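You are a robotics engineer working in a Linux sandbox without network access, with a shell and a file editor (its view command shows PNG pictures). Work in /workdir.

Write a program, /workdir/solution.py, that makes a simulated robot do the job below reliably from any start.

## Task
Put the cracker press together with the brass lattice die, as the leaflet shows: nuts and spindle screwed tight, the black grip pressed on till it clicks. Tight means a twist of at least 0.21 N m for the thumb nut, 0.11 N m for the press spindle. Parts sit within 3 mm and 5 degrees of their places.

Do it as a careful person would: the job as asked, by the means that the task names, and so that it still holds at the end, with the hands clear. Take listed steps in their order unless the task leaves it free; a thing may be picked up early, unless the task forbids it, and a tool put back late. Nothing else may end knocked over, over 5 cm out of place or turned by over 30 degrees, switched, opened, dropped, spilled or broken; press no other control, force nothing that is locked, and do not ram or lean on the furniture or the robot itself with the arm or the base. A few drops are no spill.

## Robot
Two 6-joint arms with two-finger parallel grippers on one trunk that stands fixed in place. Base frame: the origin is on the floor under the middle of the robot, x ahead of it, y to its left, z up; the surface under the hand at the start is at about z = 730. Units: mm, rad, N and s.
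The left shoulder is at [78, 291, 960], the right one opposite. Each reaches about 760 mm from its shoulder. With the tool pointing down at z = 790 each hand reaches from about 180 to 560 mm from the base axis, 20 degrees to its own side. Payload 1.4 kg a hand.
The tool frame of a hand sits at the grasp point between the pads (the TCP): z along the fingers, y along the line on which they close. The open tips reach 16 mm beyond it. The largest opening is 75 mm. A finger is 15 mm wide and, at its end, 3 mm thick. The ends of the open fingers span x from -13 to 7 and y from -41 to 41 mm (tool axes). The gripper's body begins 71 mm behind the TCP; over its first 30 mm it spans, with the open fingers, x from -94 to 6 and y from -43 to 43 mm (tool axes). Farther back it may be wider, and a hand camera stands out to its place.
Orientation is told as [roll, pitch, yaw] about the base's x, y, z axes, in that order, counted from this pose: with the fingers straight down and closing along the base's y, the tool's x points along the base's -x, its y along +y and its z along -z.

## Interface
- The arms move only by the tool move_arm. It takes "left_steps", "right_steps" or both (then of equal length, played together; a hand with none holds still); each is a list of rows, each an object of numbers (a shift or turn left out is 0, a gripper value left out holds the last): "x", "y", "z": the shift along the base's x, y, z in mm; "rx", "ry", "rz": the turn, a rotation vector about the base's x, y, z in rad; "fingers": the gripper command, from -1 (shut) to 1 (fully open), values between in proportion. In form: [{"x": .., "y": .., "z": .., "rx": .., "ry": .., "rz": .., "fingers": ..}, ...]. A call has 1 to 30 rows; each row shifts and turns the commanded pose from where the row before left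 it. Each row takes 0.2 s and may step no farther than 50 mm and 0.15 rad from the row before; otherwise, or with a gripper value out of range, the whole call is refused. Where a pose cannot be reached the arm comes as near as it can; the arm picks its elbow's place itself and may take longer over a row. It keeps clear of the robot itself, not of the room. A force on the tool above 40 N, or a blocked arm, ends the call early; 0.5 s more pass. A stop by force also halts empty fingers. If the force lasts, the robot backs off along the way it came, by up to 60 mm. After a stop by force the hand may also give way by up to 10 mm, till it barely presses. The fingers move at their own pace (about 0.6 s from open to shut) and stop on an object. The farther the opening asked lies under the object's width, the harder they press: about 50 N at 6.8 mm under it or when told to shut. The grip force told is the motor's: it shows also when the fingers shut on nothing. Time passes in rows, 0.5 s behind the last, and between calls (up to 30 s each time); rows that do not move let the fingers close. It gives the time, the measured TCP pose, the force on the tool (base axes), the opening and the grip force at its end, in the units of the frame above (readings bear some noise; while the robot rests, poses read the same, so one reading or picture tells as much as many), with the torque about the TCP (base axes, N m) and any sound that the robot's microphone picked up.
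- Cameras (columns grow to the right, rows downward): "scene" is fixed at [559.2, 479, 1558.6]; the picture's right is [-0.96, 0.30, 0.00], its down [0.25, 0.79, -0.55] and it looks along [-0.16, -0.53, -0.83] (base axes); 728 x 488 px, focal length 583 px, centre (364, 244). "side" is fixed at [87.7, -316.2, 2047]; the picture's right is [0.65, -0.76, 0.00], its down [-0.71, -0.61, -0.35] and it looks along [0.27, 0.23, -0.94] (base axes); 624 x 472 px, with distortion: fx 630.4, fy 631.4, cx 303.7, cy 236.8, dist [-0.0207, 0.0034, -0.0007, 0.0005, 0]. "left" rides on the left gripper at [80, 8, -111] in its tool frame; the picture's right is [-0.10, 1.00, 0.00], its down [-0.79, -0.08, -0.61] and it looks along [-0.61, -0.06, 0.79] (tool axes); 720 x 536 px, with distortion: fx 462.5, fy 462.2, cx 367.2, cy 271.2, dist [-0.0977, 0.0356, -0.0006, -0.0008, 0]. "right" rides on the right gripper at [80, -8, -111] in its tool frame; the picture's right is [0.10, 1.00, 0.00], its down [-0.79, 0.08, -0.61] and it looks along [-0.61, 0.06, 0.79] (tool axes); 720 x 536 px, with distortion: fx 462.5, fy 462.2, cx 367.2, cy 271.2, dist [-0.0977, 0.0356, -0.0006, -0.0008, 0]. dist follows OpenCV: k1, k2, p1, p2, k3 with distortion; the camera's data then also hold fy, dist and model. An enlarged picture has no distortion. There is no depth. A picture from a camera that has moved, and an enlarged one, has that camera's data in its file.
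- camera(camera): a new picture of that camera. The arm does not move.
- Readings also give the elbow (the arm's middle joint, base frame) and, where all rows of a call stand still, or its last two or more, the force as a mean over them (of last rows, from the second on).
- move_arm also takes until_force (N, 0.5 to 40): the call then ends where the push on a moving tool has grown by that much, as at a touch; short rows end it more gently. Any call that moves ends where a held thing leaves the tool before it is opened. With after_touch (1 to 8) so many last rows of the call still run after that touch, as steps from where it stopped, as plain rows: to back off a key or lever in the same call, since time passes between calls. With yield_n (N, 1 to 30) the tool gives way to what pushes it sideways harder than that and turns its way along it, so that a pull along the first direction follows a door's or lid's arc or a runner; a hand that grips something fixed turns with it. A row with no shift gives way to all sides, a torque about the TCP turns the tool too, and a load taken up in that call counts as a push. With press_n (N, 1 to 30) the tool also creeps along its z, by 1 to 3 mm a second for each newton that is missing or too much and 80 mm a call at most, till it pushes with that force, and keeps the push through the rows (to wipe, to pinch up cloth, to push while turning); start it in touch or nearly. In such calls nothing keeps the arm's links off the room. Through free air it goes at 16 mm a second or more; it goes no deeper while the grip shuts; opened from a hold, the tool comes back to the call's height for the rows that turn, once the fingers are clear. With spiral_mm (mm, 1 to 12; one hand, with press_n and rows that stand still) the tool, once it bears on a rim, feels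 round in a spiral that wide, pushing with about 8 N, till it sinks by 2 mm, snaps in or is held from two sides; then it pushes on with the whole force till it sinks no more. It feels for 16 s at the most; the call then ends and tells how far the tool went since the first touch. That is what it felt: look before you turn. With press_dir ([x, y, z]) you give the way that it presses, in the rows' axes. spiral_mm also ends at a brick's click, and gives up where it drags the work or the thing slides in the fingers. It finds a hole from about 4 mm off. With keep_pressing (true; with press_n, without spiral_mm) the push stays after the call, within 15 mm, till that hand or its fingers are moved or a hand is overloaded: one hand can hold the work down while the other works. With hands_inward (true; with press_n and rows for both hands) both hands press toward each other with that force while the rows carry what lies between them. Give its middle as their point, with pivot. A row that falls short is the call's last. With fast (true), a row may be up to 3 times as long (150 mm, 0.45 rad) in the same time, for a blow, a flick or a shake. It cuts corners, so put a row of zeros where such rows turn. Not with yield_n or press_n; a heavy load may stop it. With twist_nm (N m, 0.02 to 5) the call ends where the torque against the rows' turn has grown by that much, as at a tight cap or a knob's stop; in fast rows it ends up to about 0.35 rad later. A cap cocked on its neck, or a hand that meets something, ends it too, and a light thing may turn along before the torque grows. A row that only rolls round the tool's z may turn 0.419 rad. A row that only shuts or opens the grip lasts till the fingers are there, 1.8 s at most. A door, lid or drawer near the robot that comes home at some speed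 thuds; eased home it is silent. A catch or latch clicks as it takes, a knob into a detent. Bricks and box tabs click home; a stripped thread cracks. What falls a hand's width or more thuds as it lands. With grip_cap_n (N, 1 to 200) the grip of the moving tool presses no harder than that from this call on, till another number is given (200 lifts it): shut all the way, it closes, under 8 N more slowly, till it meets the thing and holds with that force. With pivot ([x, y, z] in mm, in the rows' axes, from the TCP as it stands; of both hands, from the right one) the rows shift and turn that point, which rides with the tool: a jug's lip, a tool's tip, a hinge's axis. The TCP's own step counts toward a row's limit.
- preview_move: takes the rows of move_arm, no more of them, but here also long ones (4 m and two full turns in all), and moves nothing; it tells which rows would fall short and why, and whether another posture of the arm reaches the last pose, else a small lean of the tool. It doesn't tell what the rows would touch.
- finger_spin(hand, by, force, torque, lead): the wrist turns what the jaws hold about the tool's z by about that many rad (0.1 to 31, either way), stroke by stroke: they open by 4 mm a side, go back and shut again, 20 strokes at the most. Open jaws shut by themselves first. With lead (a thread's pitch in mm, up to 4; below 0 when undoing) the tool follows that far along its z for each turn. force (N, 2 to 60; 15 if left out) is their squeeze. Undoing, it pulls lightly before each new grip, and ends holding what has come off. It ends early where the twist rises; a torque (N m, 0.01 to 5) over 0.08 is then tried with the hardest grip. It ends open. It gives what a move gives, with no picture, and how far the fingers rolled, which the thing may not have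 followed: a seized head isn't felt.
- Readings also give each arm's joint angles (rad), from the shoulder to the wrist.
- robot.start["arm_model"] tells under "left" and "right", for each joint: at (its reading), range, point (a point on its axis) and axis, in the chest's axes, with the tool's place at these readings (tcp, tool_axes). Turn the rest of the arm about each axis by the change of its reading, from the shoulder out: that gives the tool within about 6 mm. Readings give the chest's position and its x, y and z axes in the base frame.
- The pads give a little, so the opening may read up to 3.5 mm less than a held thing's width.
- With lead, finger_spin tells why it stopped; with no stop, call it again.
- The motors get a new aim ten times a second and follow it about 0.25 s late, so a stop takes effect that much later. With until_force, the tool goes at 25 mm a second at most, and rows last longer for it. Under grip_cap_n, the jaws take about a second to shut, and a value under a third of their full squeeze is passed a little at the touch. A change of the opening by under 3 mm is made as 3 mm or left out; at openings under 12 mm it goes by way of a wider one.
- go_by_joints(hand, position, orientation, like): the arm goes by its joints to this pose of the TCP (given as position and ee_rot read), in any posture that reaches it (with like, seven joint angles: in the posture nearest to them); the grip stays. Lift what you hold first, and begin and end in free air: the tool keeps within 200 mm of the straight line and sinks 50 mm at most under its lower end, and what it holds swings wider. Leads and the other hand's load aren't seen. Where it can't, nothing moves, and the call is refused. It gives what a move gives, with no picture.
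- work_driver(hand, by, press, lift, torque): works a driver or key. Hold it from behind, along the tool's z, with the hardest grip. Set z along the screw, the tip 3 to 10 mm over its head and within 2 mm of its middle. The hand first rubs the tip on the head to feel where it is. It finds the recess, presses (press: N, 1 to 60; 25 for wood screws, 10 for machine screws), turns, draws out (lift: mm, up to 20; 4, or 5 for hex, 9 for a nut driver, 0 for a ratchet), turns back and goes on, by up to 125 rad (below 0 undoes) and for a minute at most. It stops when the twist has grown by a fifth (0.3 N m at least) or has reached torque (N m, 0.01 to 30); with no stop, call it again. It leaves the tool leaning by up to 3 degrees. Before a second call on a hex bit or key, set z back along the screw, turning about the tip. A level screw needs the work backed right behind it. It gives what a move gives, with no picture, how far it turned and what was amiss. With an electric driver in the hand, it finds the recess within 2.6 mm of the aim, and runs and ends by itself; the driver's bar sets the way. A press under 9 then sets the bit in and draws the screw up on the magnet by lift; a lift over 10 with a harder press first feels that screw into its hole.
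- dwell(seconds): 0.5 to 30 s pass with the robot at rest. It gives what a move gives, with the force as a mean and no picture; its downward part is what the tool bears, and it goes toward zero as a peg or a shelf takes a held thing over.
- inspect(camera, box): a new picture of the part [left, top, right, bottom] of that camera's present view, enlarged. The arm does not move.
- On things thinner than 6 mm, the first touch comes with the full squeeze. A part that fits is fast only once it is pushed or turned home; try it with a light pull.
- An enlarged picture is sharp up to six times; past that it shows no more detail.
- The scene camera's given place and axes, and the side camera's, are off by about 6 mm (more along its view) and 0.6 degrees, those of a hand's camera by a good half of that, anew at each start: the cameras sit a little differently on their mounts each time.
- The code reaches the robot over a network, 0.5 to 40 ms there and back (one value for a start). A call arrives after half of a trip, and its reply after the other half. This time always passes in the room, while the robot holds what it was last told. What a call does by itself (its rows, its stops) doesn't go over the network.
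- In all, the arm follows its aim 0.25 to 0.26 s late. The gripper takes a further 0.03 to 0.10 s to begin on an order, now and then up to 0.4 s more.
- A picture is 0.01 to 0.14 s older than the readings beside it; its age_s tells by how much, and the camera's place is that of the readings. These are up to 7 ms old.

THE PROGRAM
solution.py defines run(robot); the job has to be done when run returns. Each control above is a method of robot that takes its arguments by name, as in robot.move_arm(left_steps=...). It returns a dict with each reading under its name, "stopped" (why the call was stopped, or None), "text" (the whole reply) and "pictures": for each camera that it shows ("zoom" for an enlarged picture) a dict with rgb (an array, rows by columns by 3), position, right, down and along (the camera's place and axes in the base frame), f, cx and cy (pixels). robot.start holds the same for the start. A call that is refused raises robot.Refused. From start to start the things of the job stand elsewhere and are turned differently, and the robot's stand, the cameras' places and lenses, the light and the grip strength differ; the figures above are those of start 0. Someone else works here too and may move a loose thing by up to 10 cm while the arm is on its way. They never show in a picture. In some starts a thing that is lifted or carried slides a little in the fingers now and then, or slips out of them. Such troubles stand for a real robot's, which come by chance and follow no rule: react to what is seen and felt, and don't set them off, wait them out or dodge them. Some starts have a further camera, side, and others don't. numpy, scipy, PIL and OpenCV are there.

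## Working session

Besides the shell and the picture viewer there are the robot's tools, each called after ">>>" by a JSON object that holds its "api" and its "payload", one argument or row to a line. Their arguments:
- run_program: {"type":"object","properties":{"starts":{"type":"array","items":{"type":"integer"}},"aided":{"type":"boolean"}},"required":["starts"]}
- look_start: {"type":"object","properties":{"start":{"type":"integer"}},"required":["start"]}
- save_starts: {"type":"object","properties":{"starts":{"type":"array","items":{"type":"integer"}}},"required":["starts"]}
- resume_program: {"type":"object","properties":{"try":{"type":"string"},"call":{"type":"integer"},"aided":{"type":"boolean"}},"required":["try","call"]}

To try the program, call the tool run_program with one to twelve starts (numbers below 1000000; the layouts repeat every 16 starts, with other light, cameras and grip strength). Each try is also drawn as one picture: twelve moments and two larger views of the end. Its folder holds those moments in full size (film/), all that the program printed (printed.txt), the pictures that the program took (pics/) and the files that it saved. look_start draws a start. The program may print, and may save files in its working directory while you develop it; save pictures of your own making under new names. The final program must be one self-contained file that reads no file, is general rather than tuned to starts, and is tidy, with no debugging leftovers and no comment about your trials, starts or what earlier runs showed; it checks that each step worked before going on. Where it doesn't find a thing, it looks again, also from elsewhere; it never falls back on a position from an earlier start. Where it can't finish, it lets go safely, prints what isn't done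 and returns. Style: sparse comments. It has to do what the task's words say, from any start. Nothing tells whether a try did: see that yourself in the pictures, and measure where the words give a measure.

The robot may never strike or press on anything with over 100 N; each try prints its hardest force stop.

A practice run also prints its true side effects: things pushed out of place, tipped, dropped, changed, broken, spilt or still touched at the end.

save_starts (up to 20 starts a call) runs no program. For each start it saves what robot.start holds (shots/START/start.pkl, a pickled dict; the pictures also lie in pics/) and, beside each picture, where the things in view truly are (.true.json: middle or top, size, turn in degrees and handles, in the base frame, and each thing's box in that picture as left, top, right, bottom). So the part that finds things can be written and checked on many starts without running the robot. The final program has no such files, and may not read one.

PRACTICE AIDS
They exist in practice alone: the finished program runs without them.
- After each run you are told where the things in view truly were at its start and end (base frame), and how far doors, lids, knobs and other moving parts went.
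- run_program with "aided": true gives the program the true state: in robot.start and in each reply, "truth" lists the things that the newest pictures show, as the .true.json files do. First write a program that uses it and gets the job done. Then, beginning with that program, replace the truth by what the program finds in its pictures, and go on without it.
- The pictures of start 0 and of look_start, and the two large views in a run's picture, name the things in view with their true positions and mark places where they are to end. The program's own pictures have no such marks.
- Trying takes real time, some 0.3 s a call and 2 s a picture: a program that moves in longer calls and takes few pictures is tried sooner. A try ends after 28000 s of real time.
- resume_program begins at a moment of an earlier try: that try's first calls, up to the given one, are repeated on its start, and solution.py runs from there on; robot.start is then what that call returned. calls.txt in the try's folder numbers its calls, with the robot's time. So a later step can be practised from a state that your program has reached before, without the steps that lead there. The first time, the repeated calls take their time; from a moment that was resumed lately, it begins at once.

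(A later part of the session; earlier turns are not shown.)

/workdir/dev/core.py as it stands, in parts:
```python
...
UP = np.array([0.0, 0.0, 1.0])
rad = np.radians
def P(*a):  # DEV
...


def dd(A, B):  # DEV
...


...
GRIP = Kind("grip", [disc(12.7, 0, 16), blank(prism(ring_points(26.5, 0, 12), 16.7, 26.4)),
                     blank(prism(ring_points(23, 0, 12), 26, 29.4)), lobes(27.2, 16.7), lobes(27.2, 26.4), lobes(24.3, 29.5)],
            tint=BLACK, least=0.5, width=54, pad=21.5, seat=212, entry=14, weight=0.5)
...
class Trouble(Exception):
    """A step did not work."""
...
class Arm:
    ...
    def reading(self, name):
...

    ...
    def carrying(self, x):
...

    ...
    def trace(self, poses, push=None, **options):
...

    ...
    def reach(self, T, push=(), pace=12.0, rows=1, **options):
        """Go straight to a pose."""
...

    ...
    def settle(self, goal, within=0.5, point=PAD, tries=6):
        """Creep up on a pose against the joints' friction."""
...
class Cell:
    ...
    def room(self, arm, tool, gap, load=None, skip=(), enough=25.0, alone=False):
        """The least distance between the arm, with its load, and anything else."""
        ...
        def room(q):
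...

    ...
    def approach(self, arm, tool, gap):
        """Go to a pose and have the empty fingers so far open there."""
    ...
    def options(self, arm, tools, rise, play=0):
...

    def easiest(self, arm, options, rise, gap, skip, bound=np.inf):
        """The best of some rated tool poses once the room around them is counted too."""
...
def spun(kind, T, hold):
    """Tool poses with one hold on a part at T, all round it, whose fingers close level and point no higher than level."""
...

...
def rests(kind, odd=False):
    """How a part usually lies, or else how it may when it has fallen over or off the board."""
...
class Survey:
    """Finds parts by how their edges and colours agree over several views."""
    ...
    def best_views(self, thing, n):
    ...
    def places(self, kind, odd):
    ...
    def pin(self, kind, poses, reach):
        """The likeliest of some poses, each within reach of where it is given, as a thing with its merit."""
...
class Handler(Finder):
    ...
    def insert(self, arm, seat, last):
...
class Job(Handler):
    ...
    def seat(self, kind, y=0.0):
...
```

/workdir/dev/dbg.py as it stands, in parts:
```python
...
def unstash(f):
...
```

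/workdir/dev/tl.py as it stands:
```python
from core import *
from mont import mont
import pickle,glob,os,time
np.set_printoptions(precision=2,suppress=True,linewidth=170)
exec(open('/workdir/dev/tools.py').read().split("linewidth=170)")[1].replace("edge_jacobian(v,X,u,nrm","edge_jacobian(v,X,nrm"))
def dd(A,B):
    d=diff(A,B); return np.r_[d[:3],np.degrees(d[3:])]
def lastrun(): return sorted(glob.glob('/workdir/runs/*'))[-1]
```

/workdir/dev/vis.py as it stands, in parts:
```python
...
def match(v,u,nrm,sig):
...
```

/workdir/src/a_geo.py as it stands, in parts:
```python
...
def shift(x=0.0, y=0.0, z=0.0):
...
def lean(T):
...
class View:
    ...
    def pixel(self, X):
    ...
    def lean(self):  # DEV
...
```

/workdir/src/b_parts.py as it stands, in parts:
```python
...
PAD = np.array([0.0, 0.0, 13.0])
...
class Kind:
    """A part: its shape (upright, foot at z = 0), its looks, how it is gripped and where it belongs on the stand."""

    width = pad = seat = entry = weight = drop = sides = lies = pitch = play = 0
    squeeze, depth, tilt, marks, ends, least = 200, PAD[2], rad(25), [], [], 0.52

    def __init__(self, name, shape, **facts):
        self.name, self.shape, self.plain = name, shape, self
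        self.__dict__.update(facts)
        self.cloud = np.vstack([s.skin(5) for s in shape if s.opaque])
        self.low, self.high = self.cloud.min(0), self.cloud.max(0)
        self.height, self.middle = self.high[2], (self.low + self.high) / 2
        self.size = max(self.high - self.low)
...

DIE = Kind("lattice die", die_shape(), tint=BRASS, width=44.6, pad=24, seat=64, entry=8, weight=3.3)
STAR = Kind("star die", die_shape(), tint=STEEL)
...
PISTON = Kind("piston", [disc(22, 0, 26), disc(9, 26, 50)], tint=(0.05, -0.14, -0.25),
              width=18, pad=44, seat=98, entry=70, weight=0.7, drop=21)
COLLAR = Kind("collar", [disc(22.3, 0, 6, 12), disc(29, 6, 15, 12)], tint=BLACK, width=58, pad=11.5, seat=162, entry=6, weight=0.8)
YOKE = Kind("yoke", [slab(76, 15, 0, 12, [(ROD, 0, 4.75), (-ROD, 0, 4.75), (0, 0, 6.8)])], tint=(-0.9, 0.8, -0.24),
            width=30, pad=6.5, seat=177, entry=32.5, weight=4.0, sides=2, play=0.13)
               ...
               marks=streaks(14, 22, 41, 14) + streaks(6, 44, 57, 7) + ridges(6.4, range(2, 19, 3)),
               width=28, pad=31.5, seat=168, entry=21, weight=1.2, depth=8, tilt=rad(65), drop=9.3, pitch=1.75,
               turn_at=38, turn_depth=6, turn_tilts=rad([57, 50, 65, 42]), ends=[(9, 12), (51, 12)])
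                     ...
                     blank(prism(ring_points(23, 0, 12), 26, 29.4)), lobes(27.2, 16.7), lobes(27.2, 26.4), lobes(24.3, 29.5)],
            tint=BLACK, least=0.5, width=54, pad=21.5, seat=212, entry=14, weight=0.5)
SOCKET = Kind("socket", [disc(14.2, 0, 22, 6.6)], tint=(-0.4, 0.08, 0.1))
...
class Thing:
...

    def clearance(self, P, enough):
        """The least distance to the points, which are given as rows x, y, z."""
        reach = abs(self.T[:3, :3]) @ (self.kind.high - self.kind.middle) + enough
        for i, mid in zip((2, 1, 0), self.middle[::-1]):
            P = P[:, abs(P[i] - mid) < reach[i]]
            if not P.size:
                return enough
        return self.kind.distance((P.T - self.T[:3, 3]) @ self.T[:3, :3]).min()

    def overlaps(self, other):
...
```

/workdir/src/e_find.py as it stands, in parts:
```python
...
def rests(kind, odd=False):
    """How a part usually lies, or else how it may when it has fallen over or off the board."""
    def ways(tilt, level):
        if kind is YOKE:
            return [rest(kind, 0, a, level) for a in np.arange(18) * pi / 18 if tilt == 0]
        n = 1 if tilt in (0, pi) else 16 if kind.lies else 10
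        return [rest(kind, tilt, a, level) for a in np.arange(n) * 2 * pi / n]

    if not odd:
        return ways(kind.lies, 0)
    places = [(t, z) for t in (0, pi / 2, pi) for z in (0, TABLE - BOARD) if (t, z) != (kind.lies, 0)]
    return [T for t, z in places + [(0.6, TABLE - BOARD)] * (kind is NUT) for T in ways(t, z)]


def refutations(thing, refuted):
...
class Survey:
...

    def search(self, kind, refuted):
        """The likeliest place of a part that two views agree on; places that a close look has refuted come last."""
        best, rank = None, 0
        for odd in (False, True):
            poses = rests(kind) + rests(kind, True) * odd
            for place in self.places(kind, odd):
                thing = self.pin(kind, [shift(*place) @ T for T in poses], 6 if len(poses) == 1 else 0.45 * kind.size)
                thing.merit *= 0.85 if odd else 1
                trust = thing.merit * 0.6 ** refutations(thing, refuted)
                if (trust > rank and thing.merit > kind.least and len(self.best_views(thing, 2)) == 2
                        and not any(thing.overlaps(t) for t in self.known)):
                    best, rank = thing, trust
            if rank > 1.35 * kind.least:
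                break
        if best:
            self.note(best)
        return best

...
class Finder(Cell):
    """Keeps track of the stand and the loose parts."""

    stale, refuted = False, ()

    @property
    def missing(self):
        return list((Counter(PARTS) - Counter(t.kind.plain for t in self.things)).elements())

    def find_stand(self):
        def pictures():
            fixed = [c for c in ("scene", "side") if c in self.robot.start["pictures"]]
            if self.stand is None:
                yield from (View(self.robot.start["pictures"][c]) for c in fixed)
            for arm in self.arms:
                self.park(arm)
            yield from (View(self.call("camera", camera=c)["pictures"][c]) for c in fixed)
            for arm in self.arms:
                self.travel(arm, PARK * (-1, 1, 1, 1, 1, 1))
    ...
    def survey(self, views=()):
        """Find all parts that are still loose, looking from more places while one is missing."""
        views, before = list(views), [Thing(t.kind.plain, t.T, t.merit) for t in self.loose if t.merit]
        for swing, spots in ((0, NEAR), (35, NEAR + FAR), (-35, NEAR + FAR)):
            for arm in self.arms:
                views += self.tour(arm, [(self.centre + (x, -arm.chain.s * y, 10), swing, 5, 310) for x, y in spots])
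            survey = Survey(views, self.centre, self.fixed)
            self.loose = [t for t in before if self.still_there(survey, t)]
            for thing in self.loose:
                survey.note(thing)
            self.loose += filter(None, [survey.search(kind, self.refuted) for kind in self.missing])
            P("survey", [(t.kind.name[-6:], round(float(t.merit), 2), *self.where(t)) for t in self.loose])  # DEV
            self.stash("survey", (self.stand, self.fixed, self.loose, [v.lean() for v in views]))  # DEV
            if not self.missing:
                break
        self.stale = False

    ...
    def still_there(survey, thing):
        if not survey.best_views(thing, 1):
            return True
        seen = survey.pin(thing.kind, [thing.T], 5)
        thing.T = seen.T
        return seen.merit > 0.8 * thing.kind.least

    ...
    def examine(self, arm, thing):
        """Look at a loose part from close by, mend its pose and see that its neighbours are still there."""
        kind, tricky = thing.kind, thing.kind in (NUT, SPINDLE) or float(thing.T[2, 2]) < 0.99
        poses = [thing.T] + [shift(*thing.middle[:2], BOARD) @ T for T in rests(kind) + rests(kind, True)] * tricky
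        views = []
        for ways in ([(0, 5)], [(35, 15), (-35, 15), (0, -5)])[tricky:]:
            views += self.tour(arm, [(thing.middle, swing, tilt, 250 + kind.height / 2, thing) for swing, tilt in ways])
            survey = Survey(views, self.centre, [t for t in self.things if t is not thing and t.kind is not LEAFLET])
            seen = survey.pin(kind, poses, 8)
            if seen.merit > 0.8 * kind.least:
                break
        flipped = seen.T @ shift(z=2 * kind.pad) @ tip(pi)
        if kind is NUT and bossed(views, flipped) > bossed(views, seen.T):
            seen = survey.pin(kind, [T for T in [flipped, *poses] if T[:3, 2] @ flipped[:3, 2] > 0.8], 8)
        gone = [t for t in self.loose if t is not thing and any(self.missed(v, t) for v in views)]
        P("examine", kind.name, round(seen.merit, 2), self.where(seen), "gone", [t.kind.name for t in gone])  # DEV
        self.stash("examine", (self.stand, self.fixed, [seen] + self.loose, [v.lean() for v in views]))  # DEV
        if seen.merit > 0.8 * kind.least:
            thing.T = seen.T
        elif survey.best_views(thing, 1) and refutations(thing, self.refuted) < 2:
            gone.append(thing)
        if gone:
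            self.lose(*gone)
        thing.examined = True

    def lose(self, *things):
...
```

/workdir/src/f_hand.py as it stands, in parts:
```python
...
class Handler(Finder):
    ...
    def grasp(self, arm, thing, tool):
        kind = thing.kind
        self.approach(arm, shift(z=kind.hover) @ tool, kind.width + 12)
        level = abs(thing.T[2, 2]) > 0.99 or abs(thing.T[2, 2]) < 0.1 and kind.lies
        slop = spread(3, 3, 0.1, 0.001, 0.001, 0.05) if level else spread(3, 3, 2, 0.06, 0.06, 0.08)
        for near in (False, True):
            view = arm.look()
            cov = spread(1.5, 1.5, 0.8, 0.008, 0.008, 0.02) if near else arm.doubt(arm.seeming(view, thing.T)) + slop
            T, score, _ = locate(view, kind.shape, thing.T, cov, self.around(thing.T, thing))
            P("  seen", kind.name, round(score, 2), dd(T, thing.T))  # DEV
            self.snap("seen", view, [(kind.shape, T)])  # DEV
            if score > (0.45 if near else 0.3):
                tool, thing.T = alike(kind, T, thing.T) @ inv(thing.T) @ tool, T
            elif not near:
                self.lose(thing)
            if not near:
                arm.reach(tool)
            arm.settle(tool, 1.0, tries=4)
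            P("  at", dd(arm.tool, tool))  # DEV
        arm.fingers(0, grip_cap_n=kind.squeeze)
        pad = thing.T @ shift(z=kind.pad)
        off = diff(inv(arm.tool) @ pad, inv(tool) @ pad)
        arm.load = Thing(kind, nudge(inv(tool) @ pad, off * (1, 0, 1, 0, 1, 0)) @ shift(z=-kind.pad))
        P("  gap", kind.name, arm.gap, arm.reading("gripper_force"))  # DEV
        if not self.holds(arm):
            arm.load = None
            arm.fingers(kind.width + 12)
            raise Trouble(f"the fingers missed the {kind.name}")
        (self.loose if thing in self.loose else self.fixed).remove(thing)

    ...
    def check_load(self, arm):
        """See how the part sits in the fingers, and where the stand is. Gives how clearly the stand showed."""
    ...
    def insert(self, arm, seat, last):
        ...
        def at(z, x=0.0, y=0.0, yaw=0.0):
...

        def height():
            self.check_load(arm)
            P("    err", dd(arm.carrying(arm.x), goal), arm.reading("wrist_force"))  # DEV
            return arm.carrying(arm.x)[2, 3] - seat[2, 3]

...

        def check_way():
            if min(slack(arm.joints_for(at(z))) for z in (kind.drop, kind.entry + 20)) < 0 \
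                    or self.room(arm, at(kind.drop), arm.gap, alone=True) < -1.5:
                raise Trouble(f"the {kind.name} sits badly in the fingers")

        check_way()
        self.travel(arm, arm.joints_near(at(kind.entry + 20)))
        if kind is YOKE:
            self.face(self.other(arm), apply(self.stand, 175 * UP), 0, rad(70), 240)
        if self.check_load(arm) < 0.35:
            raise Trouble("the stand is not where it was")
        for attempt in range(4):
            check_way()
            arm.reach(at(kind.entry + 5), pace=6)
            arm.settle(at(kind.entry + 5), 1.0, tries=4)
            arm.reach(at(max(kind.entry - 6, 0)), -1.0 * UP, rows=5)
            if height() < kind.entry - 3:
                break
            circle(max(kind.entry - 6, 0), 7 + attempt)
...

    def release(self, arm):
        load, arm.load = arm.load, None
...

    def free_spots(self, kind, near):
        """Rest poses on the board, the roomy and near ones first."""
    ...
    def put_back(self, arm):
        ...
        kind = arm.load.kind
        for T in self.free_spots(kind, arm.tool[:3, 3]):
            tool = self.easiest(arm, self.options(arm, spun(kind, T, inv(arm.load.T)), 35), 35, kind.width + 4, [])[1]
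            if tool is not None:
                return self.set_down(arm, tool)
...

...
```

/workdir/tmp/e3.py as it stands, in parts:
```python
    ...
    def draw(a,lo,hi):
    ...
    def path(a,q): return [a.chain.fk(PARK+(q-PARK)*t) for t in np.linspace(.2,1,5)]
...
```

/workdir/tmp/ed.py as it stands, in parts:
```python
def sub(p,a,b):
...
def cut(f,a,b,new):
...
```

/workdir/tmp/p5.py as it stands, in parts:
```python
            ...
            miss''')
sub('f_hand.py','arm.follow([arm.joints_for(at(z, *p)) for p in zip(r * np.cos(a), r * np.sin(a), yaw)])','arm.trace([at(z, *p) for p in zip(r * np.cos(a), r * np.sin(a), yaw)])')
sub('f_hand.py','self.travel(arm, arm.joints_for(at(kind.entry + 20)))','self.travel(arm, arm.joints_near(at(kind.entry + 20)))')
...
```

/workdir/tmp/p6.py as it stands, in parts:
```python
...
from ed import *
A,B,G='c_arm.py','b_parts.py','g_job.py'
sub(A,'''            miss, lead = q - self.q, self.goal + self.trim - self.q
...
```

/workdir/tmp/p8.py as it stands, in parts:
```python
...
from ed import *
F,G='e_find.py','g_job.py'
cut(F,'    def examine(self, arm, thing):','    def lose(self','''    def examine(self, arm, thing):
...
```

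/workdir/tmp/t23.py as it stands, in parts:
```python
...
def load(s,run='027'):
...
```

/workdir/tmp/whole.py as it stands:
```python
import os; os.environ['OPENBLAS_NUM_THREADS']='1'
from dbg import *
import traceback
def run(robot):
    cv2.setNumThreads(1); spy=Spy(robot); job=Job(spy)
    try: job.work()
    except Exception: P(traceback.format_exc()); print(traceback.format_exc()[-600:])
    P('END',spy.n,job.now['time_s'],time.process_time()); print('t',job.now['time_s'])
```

```bash
cd /workdir && cat > tmp/st2.py <<'E'
import sys,re,glob,collections,numpy as np
ins=collections.defaultdict(list)
for f in sorted(sum((glob.glob(f'/workdir/runs/{p}_start*/log.txt') for p in sys.argv[1:]),[])):
    k=None; errs=[]; side=''
    def flush():
        global errs
        if errs: ins[k].append((f.split('/')[-2][-2:],side,errs))
        errs=[]
    for l in open(f):
        if l.startswith('plan'): flush(); side=('L' if ' left ' in l else 'R')+l.split('[')[-1].split(']')[0].split()[-1]
        m=re.match(r'  seen (\D+) ([\d.]+)',l)
        if m: k=m[1]
        if l.startswith('    err'): errs.append([float(x) for x in l.split('[')[1].split(']')[0].split()[:3]])
    flush()
for k in ins:
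    print(k)
    for s,side,e in ins[k]:
        if len(e)>2 or k in('spindle',): print('  ',s,side,' | '.join(' '.join(f'{x:.1f}' for x in p) for p in e[:4]),len(e))
E
python3 tmp/st2.py 039 042
```

```text
lattice die
   47 L30. 1.0 1.7 7.6 | 0.1 -0.7 -0.1 | 0.3 -0.7 0.0 3
sealing ring
   46 R20. 0.7 -1.5 16.2 | -0.1 -1.1 9.0 | -0.4 -1.1 1.3 3
barrel
   34 L30. -2.6 0.1 9.5 | -1.3 -1.2 0.5 | -1.2 -1.0 -0.2 3
   40 L25. -0.2 2.0 10.3 | -1.5 0.6 0.9 | -1.3 1.7 0.7 3
piston
   36 L35. -2.7 -1.6 70.2 | 3.0 -2.8 69.9 | -0.6 0.4 61.1 | 1.1 -0.5 21.8 4
   35 L25. -0.7 2.1 62.5 | 0.5 0.2 24.2 | -1.1 0.6 19.4 3
   47 R25. -1.4 2.1 69.7 | -0.6 -1.2 62.3 | -0.7 0.6 19.3 3
spindle
   32 L35. 2.5 -3.2 6.5 | 2.6 -3.9 6.6 | 4.4 -2.5 6.0 | -0.5 -2.9 1.7 5
   34 R65. -3.3 2.2 13.8 | -2.1 1.0 10.6 2
   36 L35. -0.3 -2.3 5.1 | 0.3 -1.9 -0.8 | 0.3 -1.2 -1.2 3
   36 R80. 2.1 0.7 23.1 | 0.6 2.2 23.6 | 2.0 1.1 23.1 | -0.3 2.6 23.2 8
   36 L70. -1.3 0.5 12.7 | -0.3 -0.4 10.4 2
   39 R80. -0.0 1.3 13.3 | 1.9 2.2 11.9 2
   40 R60. 0.2 -1.5 12.4 | 0.4 -1.3 11.8 2
   44 R65. 3.3 0.8 22.9 | 3.4 0.3 22.9 | 2.9 1.0 22.2 | -4.3 2.1 10.8 5
   35 R95. 0.3 0.7 11.4 | 1.0 1.0 11.9 2
   38 R80. 1.0 -2.1 22.5 | 0.5 0.3 11.2 | 1.2 0.5 11.5 3
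   39 R90. -0.8 0.9 10.8 | -0.0 1.1 11.3 2
   41 R85. -0.6 0.0 12.3 | 1.7 0.8 12.1 2
   42 R55. 1.3 0.6 12.0 | 4.2 1.9 10.7 2
   43 R55. 5.6 4.8 23.7 | 4.1 2.4 23.7 | 4.9 4.5 23.8 | 1.9 3.7 23.8 8
yoke
   34 R35. 1.7 -1.0 17.5 | 2.0 -0.7 11.3 | 0.9 -0.4 -0.3 3
   37 R35. 2.0 -0.1 28.9 | 1.4 0.2 4.4 | 0.9 -0.9 -0.9 3
   39 R40. 1.4 0.6 31.0 | 0.5 -0.8 24.3 | 0.8 0.3 3.2 | 0.9 0.6 -0.8 4
thumb nut
   32 R25. -1.3 1.5 19.3 | 1.2 1.8 15.0 | 1.6 1.8 9.3 3
   32 R20. -1.7 -0.4 19.3 | 1.3 1.1 15.4 | 1.8 1.5 8.1 3
   34 R35. 0.5 0.6 13.1 | 1.2 1.0 10.6 | 1.9 1.7 7.3 3
   34 R25. -0.1 -0.0 19.5 | 1.4 1.1 13.5 | 1.4 1.4 7.6 3
   36 R30. -0.5 1.6 19.9 | 2.4 1.3 6.9 | 2.8 1.7 6.6 3
   36 R30. 1.2 1.2 19.7 | 1.7 0.6 13.1 | 2.7 0.8 6.7 3
   44 R30. -0.6 1.0 20.1 | 1.7 0.8 7.1 | 2.2 1.1 6.8 3
   44 R25. -0.5 -0.1 20.1 | 1.3 -0.1 14.2 | 1.8 0.0 9.1 3
   35 L45. 1.7 -0.7 19.8 | 1.9 -0.3 12.1 | 2.6 -0.6 8.9 3
   37 R35. 0.1 2.0 20.1 | 1.5 1.1 12.2 | 2.6 2.3 6.8 3
   38 L40. 1.6 -0.6 20.2 | 1.7 -0.7 13.1 | 2.5 -0.6 10.0 3
   38 R30. -0.1 -0.3 19.8 | 1.3 0.3 13.9 | 2.1 1.3 6.4 3
   39 R35. -0.6 -0.0 20.5 | 1.3 0.3 7.6 | 1.8 0.7 7.3 3
   39 R30. -1.3 -0.0 20.2 | 1.5 0.6 12.4 | 2.1 1.2 8.8 3
   41 R35. 0.1 1.1 20.1 | 1.8 0.9 11.9 | 2.6 1.7 6.8 3
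   42 R25. -0.4 0.9 19.7 | 1.3 1.1 14.0 | 1.4 1.6 8.9 3
   42 R20. -1.5 -0.1 19.8 | 1.2 0.7 14.3 | 1.9 1.2 8.4 3
   43 L30. 0.7 0.4 19.3 | 2.1 -0.8 12.7 | 2.3 -1.0 9.8 3
   43 R30. -0.9 0.5 19.4 | 2.1 1.7 14.8 | 2.2 1.7 9.7 3
   46 L35. 1.1 -0.2 20.0 | 2.7 -1.6 12.8 | 2.7 -1.6 9.3 3
   46 R60. -0.4 0.4 18.6 | 0.5 -1.8 9.6 | 1.4 -0.8 6.6 3
collar
   34 L35. -0.9 -1.7 4.5 | -0.9 -0.1 -0.4 | -0.7 0.0 -1.6 3
   35 L30. -0.0 -0.6 5.0 | 0.6 -1.2 -1.1 | 0.7 -0.9 -0.9 3
   37 L30. 1.4 -2.9 5.6 | 0.8 -0.7 -0.3 | 1.1 -0.8 -0.6 3
   41 L40. 2.5 -2.3 5.4 | 0.1 -2.0 -0.1 | 0.1 -2.0 -0.1 3
   42 L40. 0.1 -2.6 6.4 | 0.3 -2.2 0.3 | -0.1 -1.4 0.4 3
   43 L25. -1.8 0.6 5.0 | -0.3 -0.3 -0.6 | -0.1 -0.6 -0.6 3
grip
   36 R35. -1.3 0.2 12.3 | 0.6 0.2 4.1 | 0.8 0.5 -0.3 3
   39 R35. 0.1 1.1 12.6 | 1.6 1.3 6.1 | 1.5 1.2 -0.4 3
   44 R40. 0.3 1.0 12.5 | 2.0 1.5 5.9 | 2.7 1.9 -0.4 3
   39 R35. -0.7 -1.3 11.8 | -0.5 1.3 4.9 | 0.6 1.5 0.3 3
```

```bash
cd /workdir && grep -n -A32 "===== 17" runs/042_start42/log.txt | cut -c1-220; ls runs/042_start42 | tail -40; cat tmp/s.py tmp/x.py tmp/ed.py
```

```text
668:===== 17 put the grip on
669-CHECKPOINT 17 1612 t 2833.9
670-survey [('ar die', 0.7, -133, 241, 17, 0), ('grip', 0.82, -21, -182, 15, 0), ('socket', 0.74, 81, -150, 11, 0)]
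671-examine grip 0.9 [-20, -183, 15, 0] gone []
672-plan grip right 0.6 [30. 30.]
673-  seen grip 0.56 [ 0.02  1.46 -1.36 -0.06  0.3   0.66]
674-  at [ 0.71  0.44 -0.11 -0.03 -0.14  0.14]
675-  seen grip 0.08 [-1.08 -0.66 -0.45  0.04 -0.12 -0.03]
676-  at [ 0.71  0.44 -0.11 -0.03 -0.14  0.14]
677-      LAG 1643 [13.87 -3.71 17.  ] [-3.4 -0.8  4.4] [ 0.11  0.46  2.16 -0.11  1.56  0.08]
678-  gap grip 29.5 55.4
679-SHORT ["row 1 (row 1: the arm can't take that pose from this posture; short by 0.0 mm and 0.052 rad)"]
680-TROUBLE the fingers missed the grip 1645 2880.9
681-survey [('ar die', 0.7, -134, 241, 17, 0), ('socket', 0.74, 81, -150, 11, 0)]
682-survey [('ar die', 0.7, -134, 241, 17, 0), ('socket', 0.74, 81, -150, 11, 0)]
683-survey [('ar die', 0.7, -134, 241, 17, 0), ('socket', 0.74, 80, -151, 11, 0)]
684-TROUBLE the grip is nowhere to be seen 1738 3041.2
685-  seated grip 0.19 [-0.06  0.06 -0.53 -0.02 -0.25 12.19]
686-  seated grip 0.24 [ -0.43  -0.33  -1.93   0.92  -0.57 -11.15]
687-  seated grip 0.22 [-0.45 -0.65 -1.68  0.67 -0.55  8.81]
688-  seated grip 0.16 [-0.44  0.03 -0.59 -0.1  -0.8  -8.92]
689-survey [('ar die', 0.7, -134, 241, 17, 0), ('socket', 0.74, 81, -150, 11, 0)]
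690-survey [('ar die', 0.7, -134, 241, 17, 0), ('socket', 0.74, 81, -150, 11, 0)]
691-survey [('ar die', 0.7, -134, 241, 17, 0), ('socket', 0.74, 80, -150, 11, 0)]
692-TROUBLE the grip is nowhere to be seen 1842 3242.3
693-  seated grip 0.2 [-0.26  0.06 -1.24  0.08 -0.03 -2.86]
694-  seated grip 0.22 [-0.09 -0.42 -1.61  0.3   0.41 13.63]
695-  seated grip 0.22 [ -0.21  -0.35  -0.5   -0.64   0.36 -11.87]
696-  seated grip 0.18 [-0.7   0.43  0.94 -0.45 -1.31 -5.64]
697-survey [('ar die', 0.7, -134, 240, 17, 0), ('socket', 0.74, 80, -151, 11, 0)]
698-survey [('ar die', 0.7, -134, 241, 17, 0), ('socket', 0.74, 81, -151, 11, 0)]
699-survey [('ar die', 0.7, -134, 241, 17, 0), ('socket', 0.74, 80, -151, 11, 0)]
700-TROUBLE the grip is nowhere to be seen 1946 3443.9
v1277_seen.pkl
v1284_load.pkl
v1287_load.pkl
v1294_load.pkl
v1296_load.pkl
v1300_seated.pkl
v1305_gauge.pkl
v1324_gauge.pkl
v1349_gauge.pkl
v1373_gauge.pkl
v1396_gauge.pkl
v1421_gauge.pkl
v1446_gauge.pkl
v1462_gauge.pkl
v1471_gauge.pkl
v1480_gauge.pkl
v1489_gauge.pkl
v1498_gauge.pkl
v1507_gauge.pkl
v1520_gauge.pkl
v1535_gauge.pkl
v1559_gauge.pkl
v1636_seen.pkl
v1642_seen.pkl
v1747_seated.pkl
v1750_seated.pkl
v1753_seated.pkl
v1756_seated.pkl
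v1851_seated.pkl
v1854_seated.pkl
v1857_seated.pkl
v1860_seated.pkl
v1955_seated.pkl
v1958_seated.pkl
v1961_seated.pkl
v1964_seated.pkl
v2059_seated.pkl
v2062_seated.pkl
v2065_seated.pkl
v2068_seated.pkl
import sys
sys.path.insert(0,'/workdir/dev')
from dbg import *
d=sys.argv[1]; fs=sorted(glob.glob(f'/workdir/runs/{d}*/v*.pkl'))
a,b=int(sys.argv[2]),int(sys.argv[3])
fs=[f for f in fs if a<=int(os.path.basename(f)[1:].split('_')[0])<=b]
cols=int(sys.argv[4]) if len(sys.argv)>4 else 3
sheet(fs,cols,1500//cols)
import sys; sys.path.insert(0,'/workdir/dev')
from dbg import *
import dbg
ims=[]
for f in sys.argv[1:]:
    st,fixed,loose,V=unstash('/workdir/runs/'+f+'_examine.pkl'); t=loose[0]
    for v in V:
        im=draw(v,[(t.kind.shape,t.T)],1,None,.8); ims.append(cv2.resize(im,(480,357)))
        print(f,t.kind.name,t.merit,v.anchored,np.round(v.eye-t.middle),round(1-np.mean(sample(packed(v.covered().astype(np.float32)),v.pixel(apply(t.T,t.kind.core)))>0),2))
while len(ims)%2: ims.append(ims[0]*0)
cv2.imwrite('/workdir/tmp/a.png',np.vstack([np.hstack(ims[i:i+2]) for i in range(0,len(ims),2)])[...,::-1])
def sub(p,a,b):
    p='/workdir/src/'+p; s=open(p).read(); assert s.count(a)>=1,(p,a); open(p,'w').write(s.replace(a,b))
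def cut(f,a,b,new):
    s=open('/workdir/src/'+f).read(); i=s.index(a); j=s.index(b,i); open('/workdir/src/'+f,'w').write(s[:i]+new+s[j:])
```

```bash
cd /workdir && python3 tmp/s.py 042_start42 1630 1645 2
```

```text
(no output)
```

View /workdir/tmp/a.png

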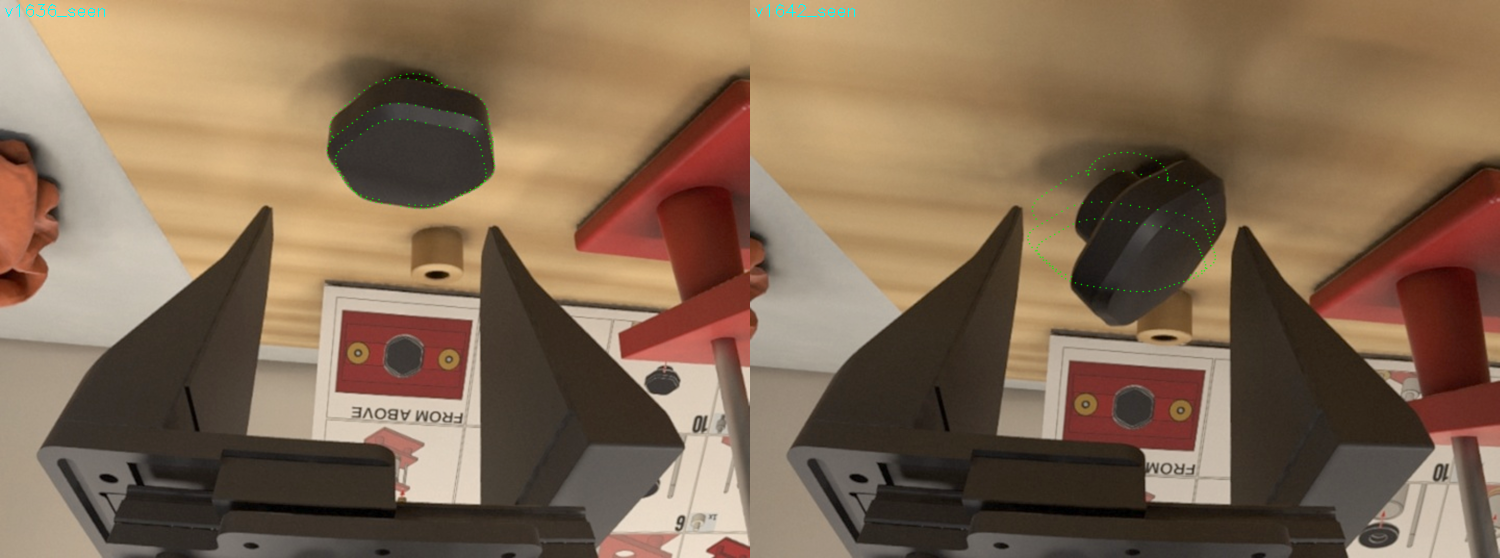

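```bash
cd /workdir && ls runs/042_start42/ | grep -v '^v\|^ck' | tail -32 | tr '\n' ' '; cat > tmp/t41.py <<'E'
import sys; sys.path.insert(0,'/workdir/dev')
from dbg import *
import time
np.set_printoptions(precision=2,suppress=True,linewidth=200)
f=sorted(glob.glob('/workdir/runs/042_start42/s17*_survey.pkl'))[0]
st,fixed,loose,V=unstash(f); print(f,len(V))
c=st[:3,3]
S=Survey(V,c,fixed+loose)
for odd in (False,True):
    t0=time.time()
    pl=S.places(GRIP,odd); print(odd,np.round(np.array(pl)[:,:2]).tolist(),time.time()-t0)
    poses=rests(GRIP)+rests(GRIP,True)*odd
    for p in pl[:3]:
        t=S.pin(GRIP,[shift(*p)@T for T in poses],6 if len(poses)==1 else .45*GRIP.size); print('  ',t.middle,np.degrees(lean(t.T)),t.merit,time.time()-t0)
t=S.pin(GRIP,[shift(480,-245,742)@T for T in rests(GRIP,True)],10); print(t.middle,np.degrees(lean(t.T)),t.merit)
ims=[]
for v in S.best_views(t,6):
    u=v.pixel(t.middle).astype(int); im=draw(v,[(GRIP.shape,t.T)],2,None,.7); im=cv2.copyMakeBorder(im,200,200,200,200,0)
    ims.append(im[2*u[1]:2*u[1]+400,2*u[0]:2*u[0]+400])
while len(ims)%3: ims.append(ims[0]*0)
cv2.imwrite('/workdir/tmp/a.png',np.vstack([np.hstack(ims[i:i+3]) for i in range(0,len(ims),3)])[...,::-1])
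E
python3 tmp/t41.py
```

```text
s0190_examine.pkl s0242_survey.pkl s0276_survey.pkl s0310_survey.pkl s0346_survey.pkl s0380_survey.pkl s0414_survey.pkl s0416_examine.pkl s0454_examine.pkl s0638_examine.pkl s0668_survey.pkl s0674_examine.pkl s1262_survey.pkl s1268_examine.pkl s1631_survey.pkl s1633_examine.pkl s1670_survey.pkl s1704_survey.pkl s1738_survey.pkl s1774_survey.pkl s1808_survey.pkl s1842_survey.pkl s1878_survey.pkl s1912_survey.pkl s1946_survey.pkl s1982_survey.pkl s2016_survey.pkl s2050_survey.pkl s2086_survey.pkl s2120_survey.pkl s2154_survey.pkl solution.py /workdir/runs/042_start42/s1704_survey.pkl 24
False [[348.0, 175.0], [356.0, 145.0], [486.0, -240.0], [636.0, -353.0], [451.0, -160.0], [446.0, -38.0]] 0.6905739307403564
   [348.2  174.58 756.7 ] 0.0 0 0.6937494277954102
   [355.7  144.58 756.7 ] 0.0 0 0.6955981254577637
   [ 480.2  -244.92  756.7 ] 0.0 0.10146799939826535 0.8044838905334473
True [[293.0, 32.0], [451.0, -518.0], [503.0, -235.0], [293.0, -188.0], [511.0, -445.0], [466.0, 270.0]] 0.1015157699584961
   [282.25  56.63 768.5 ] 90.0 0.21327661814850762 0.49769115447998047
   [ 471.65 -529.47  744.7 ] 0.0 0.0382945233647401 0.6849973201751709
   [ 488.65 -246.47  768.5 ] 90.0 0.34042314086382675 1.0787498950958252
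[ 488.7 -246.8  768.5] 90.0 0.39900080713585045
```

View /workdir/tmp/a.png

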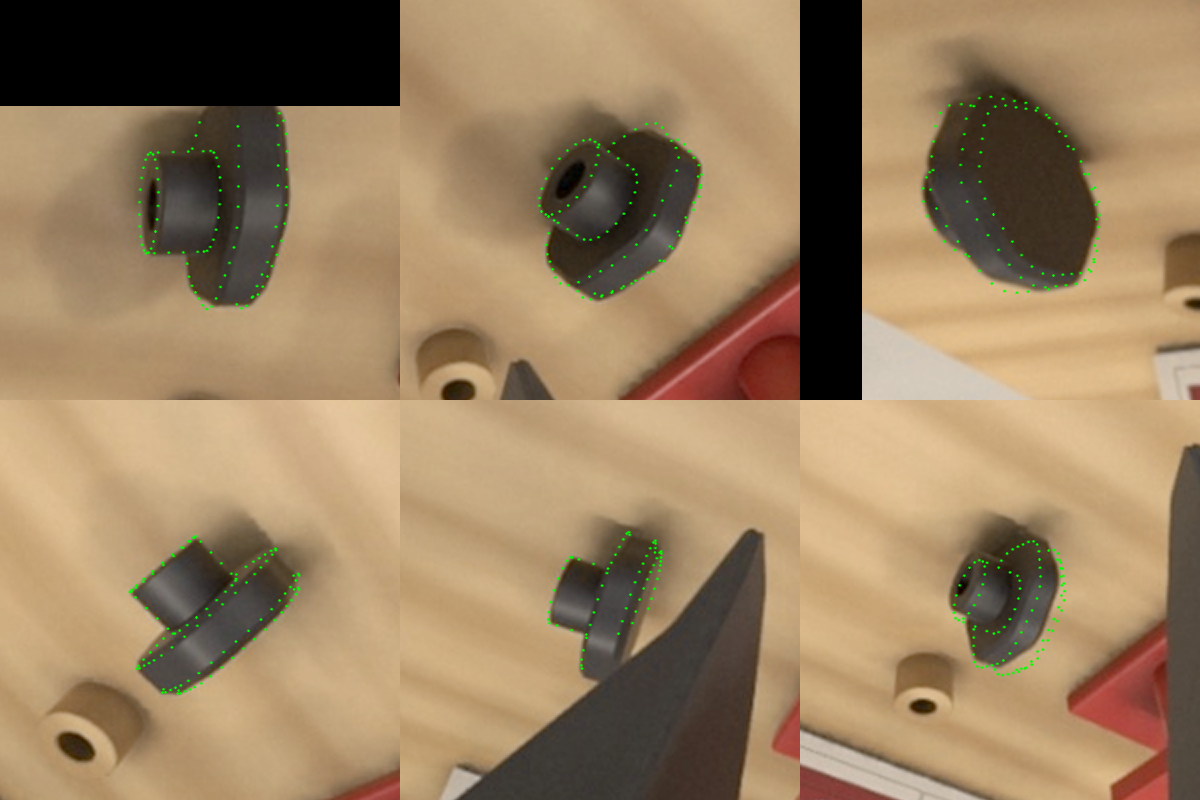

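```bash
cd /workdir && cp -r src src_bak6 && cat > tmp/p9.py <<'E'
from ed import *
# tipped rests
sub('b_parts.py',"squeeze, depth, tilt, marks, ends, least = 200, PAD[2], rad(25), [], [], 0.52","squeeze, depth, tilt, marks, ends, leans, least = 200, PAD[2], rad(25), [], [], [], 0.52")
sub('b_parts.py',"seat=64, entry=8, weight=3.3)","seat=64, entry=8, weight=3.3, leans=[1.97])")
sub('b_parts.py',"weight=0.7, drop=21)","weight=0.7, drop=21, leans=[2.06])")
sub('b_parts.py',"seat=212, entry=14, weight=0.5)","seat=212, entry=14, weight=0.5, leans=[0.88])")
sub('b_parts.py',"seat=168, entry=21,","seat=168, entry=23.5,")
sub('e_find.py',"for t in (0, pi / 2, pi) for z in","for t in (0, pi / 2, pi, *kind.leans) for z in")
# a lower bar in the last round
sub('e_find.py',"def search(self, kind, refuted):","def search(self, kind, refuted, lenient):")
sub('e_find.py',"""                if (trust > rank and thing.merit > kind.least and len(self.best_views(thing, 2)) == 2
                        and not any(thing.overlaps(t) for t in self.known)):""","""                likely = thing.merit > kind.least or lenient and trust > 0.27
                if (likely and trust > rank and len(self.best_views(thing, 2)) == 2
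                        and not any(thing.overlaps(t) for t in self.known)):""")
sub('e_find.py',"survey.search(kind, self.refuted) for","survey.search(kind, self.refuted, swing < 0) for")
sub('e_find.py',"return seen.merit > 0.8 * thing.kind.least","return seen.merit > thing.least")
sub('e_find.py',"if seen.merit > 0.8 * kind.least:","if seen.merit > thing.least:")
sub('b_parts.py',"    def clearance(self, P, enough):","""    @property
    def least(self):
        \"\"\"The merit with which it counts as seen again.\"\"\"
        return 0.8 * np.clip(self.merit, 0.3, self.kind.least)

    def clearance(self, P, enough):""")
# grasp
sub('f_hand.py',"""        self.approach(arm, shift(z=kind.hover) @ tool, kind.width + 12)
""","""        wide = min(kind.width + 20, 75)
        roomy = all(self.room(arm, shift(z=z) @ tool, wide, skip=[thing], alone=True) > 6 for z in np.linspace(0, kind.hover, 4))
        self.approach(arm, shift(z=kind.hover) @ tool, wide if roomy else kind.width + 12)
""")
sub('f_hand.py',"""            elif not near:
                self.lose(thing)
            if not near:
                arm.reach(tool)
""","""            elif not near or score < 0.15 and not refutations(thing, self.refuted):
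                self.lose(thing)
            if not near:
                arm.reach(shift(z=kind.hover - 14) @ tool)
                arm.settle(shift(z=kind.hover - 14) @ tool, 1.5, tries=3)
                arm.reach(tool)
""")
# insertion
cut('f_hand.py',"        def height():","        def check_way():",'''        def error():
            self.check_load(arm)
            P("    err", dd(arm.carrying(arm.x), goal), arm.reading("wrist_force"))  # DEV
            return arm.carrying(arm.x)[:3, 3] - seat[:3, 3]

        def sinks(z, enough, rounds, recentre):
            """Stir the part in spirals until it is seen to be low enough."""
            centre, t = np.zeros(2), np.arange(1, 31) / 30
            for radius in range(7, 7 + rounds):
                off = error()
                if off[2] < enough:
                    return True
                centre -= recentre * np.clip(off[:2], -5, 5)
                r, a = radius * np.minimum(t / 0.88, (1 - t) / 0.12), 8 * pi * t
                yaw = 0.003 * r * np.sin(1.6 * a) * (kind is YOKE)
                arm.trace([at(z, *p) for p in zip(centre[0] + r * np.cos(a), centre[1] + r * np.sin(a), yaw)])
            return error()[2] < enough

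''')
cut('f_hand.py',"        for attempt in range(4):\n            check_way()","    def release(self",'''        for overshoot in (6, 4, 7):
            check_way()
            z = max(kind.entry - overshoot, 0)
            arm.reach(at(kind.entry + 5), pace=6)
            arm.settle(at(kind.entry + 5), 1.0, tries=4)
            arm.reach(at(z), -1.0 * UP, rows=5)
            if sinks(z, kind.entry - 3, 3, 0.7):
                break
            arm.reach(at(kind.entry + 14))
            self.check_load(arm)
        else:
            raise Trouble(f"the {kind.name} would not go in")
        arm.reach(at(kind.drop), -1.5 * UP * (not kind.drop), pace=6, rows=3)
        if not sinks(kind.drop, kind.drop + 3, 4, 0):
            raise Trouble(f"the {kind.name} would not go home")

''')
sub('f_hand.py',"""        for T in self.free_spots(kind, arm.tool[:3, 3]):
            tool = self.easiest(arm, self.options(arm, spun(kind, T, inv(arm.load.T)), 35), 35, kind.width + 4, [])[1]
""","""        for lift, T in itertools.product((0, 5, 12), self.free_spots(kind, arm.tool[:3, 3])):
            tools = spun(kind, shift(z=lift) @ T, inv(arm.load.T))
            tool = self.easiest(arm, self.options(arm, tools, 35), 35, kind.width + 4, [])[1]
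""")
E
cd tmp && python3 p9.py && cd .. && python3 build.py tmp/whole.py && cat tmp/t33.py && cd tmp && (python3 t33.py 32 35 37 > o1.txt 2>&1 & python3 t33.py 40 44 46 > o2.txt 2>&1; wait; tail -n 30 o1.txt o2.txt | cut -c1-200)
```

```text
from t26 import *
import dbg,core
dbg.P=lambda *a:0
class Fake:
    def __init__(s,st):
        s.start=pickle.load(open(f'/workdir/shots/{st%16}/start.pkl','rb')); s.n=0; s.t=0; s.bad=0
    Refused=KeyError
    def screws(s,*a): return []
    def move_arm(s,**k):
        out={'stopped':None}
        for a in s.job.arms:
            rows=k.get(a.side+'_steps')
            if not rows: continue
            T=getattr(a,'sent',a.read)
            for r in rows:
                T=nudge(T,np.array([r.get(x,0) for x in 'x y z rx ry rz'.split()])); s.t+=.2
                if slack(a.chain.ik(T))<-0.005: s.bad+=1
                if 'fingers' in r: out[a.side+'_finger_gap']=max((r['fingers']+1)*37.5,s.width if r['fingers']<-.99 else 0)
            a.sent=T; T=a.chain.fk(a.goal); out[a.side+'_position']=T[:3,3]; out[a.side+'_joint angles']=np.insert(a.goal,2,0); out[a.side+'_ee_rot']=Rotation.from_matrix(T[:3,:3]@DOWN).as_euler('xyz'); s.t+=.5
        return out
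class J(Job):
    def snap(s,*a): pass
    def stash(s,*a): pass
    def mark(s,*a): pass
    def grasp(s,arm,t,tool): s.robot.width=t.kind.width; super().grasp(arm,t,tool)
    def shunt(s,*a): print('[shunt',end='] '); return super().shunt(*a)
    def call(s,n,**k):
        r=super().call(n,**k); s.heard.append('snap'); return r
    def face(s,arm,target,heading,tilt,distance,thing=None):
        super().face(arm,target,heading,tilt,distance,thing); T=arm.tool
        if 0: print('[watch',np.degrees([atan2(T[1,2],T[0,2]),acos(-T[2,2])]).round(),round(norm(apply(T,CAMERA)-target)),end='] ')
        if thing and s.sight(thing,apply(T,CAMERA))<.9: print('[sight',thing.kind.name,round(s.sight(thing,apply(T,CAMERA)),2),end='] ')
    def tour(s,arm,stops):
        v=super().tour(arm,stops)
        if len(v)<len(stops): print('[views',len(v),len(stops),end='] ')
        return v
_st=Wrench.grip
def grip(w,*a):
    w.job.robot.width=w.kind.width; return _st(w,*a)
Wrench.grip=grip
Fake.truth={}
_sw=Wrench.sweep
def sweep(w):
    r=_sw(w)
    if r[2]<1.8 or abs(acos(-r[1][2,2])-w.kind.turn_tilts[0])>.01: print('[sweep',w.kind.name[-3:],r[0].side,round(r[2],1),round(np.degrees(acos(-r[1][2,2]))),end='] ')
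    return r
Wrench.sweep=sweep
def gbj(s,hand,**k):
    a=s.job.arms[hand=='right']; a.sent=a.read; return {'stopped':None}
Fake.go_by_joints=gbj
REAL=bool(os.environ.get('REAL'))
_loc,_pin=core.locate,Survey.pin
def loc(v,sh,T,cov,*a,**k):
    if REAL: _loc(v,sh,T,cov,*a,**k)
    return T,1,cov
def pin(s,k,poses,r):
    if REAL: _pin(s,k,poses,r)
    return Thing(k,poses[0],1)
core.locate=loc; Survey.pin=pin
if not REAL:
    Survey.__init__=lambda *a:None; Arm.learn=lambda *a:1; Arm.doubt=lambda *a:0; Job.missed=lambda *a:False
def camera(s,camera):
    a=s.job.arms[camera=='right']; p=dict(s.start['pictures'][camera]); T=a.read@s.on[camera]
    p.update(position=T[:3,3],right=T[:3,0],down=T[:3,1],along=T[:3,2]); s.t+=.1; return {'pictures':{camera:p}}
Fake.camera=camera
def mk(s,seed=0):
    rng=np.random.default_rng(s+100*seed); (x0,y0),L,_=truth(s); f=Fake(s); j=J(f); f.job=j; f.on={a.side:inv(a.read)@View(f.start['pictures'][a.side]).T for a in j.arms}
    e=np.r_[rng.normal(0,6,2),0]; st=shift(*e)@shift(x0,y0,742); j.stand=st; j.centre=st[:3,3]; j.fixed=[Thing(FRAME,st),Thing(LEAFLET,st)]
    for a in j.arms: a.x[OFFSET]=rng.normal(0,1,6)*ERROR_SIZE[OFFSET]; a.x[BASE]=e
    j.loose=[Thing(KN[t['name']],shift(*e)@truepose({'yaw':0,'tilt':0,**t})) for t in L if t['name'] in KN]+[Thing(SOCKET,st@shift(82,-151))]
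    if s>=16:
        st,fixed,j.loose,_=pickle.load(open(sorted(glob.glob(f'/workdir/runs/028_start{s}/s*_survey.pkl'))[0],'rb'))
        j.stand=st; j.centre=st[:3,3]; j.fixed=fixed
        for a in j.arms: a.x[BASE]=st[:3,3]-(x0,y0,742)
    return j
if __name__=='__main__':
  for s in map(int,sys.argv[1:]):
    j=mk(s); t0=time.time(); print(s,end=' ')
    for name,step in list(j.steps())[1:]:
        try: step()
        except Trouble as e: print('FAIL',name,e,end=' '); break
        if j.robot.bad: print('[bad',name,j.robot.bad,end='] '); j.robot.bad=0
    else:
        try: [j.park(a) for a in j.arms]
        except Trouble as e: print('FAIL park',e)
    print(len(j.loose),'cpu',round(time.time()-t0),'sim',round(j.robot.t),flush=True)
==> o1.txt <==
32 [shunt] 2 cpu 35 sim 1470
35 2 cpu 27 sim 1414
37 2 cpu 25 sim 1436

==> o2.txt <==
40 [bad set in the lattice die 1] 2 cpu 22 sim 1453
44 2 cpu 19 sim 1460
46 2 cpu 24 sim 1440
```

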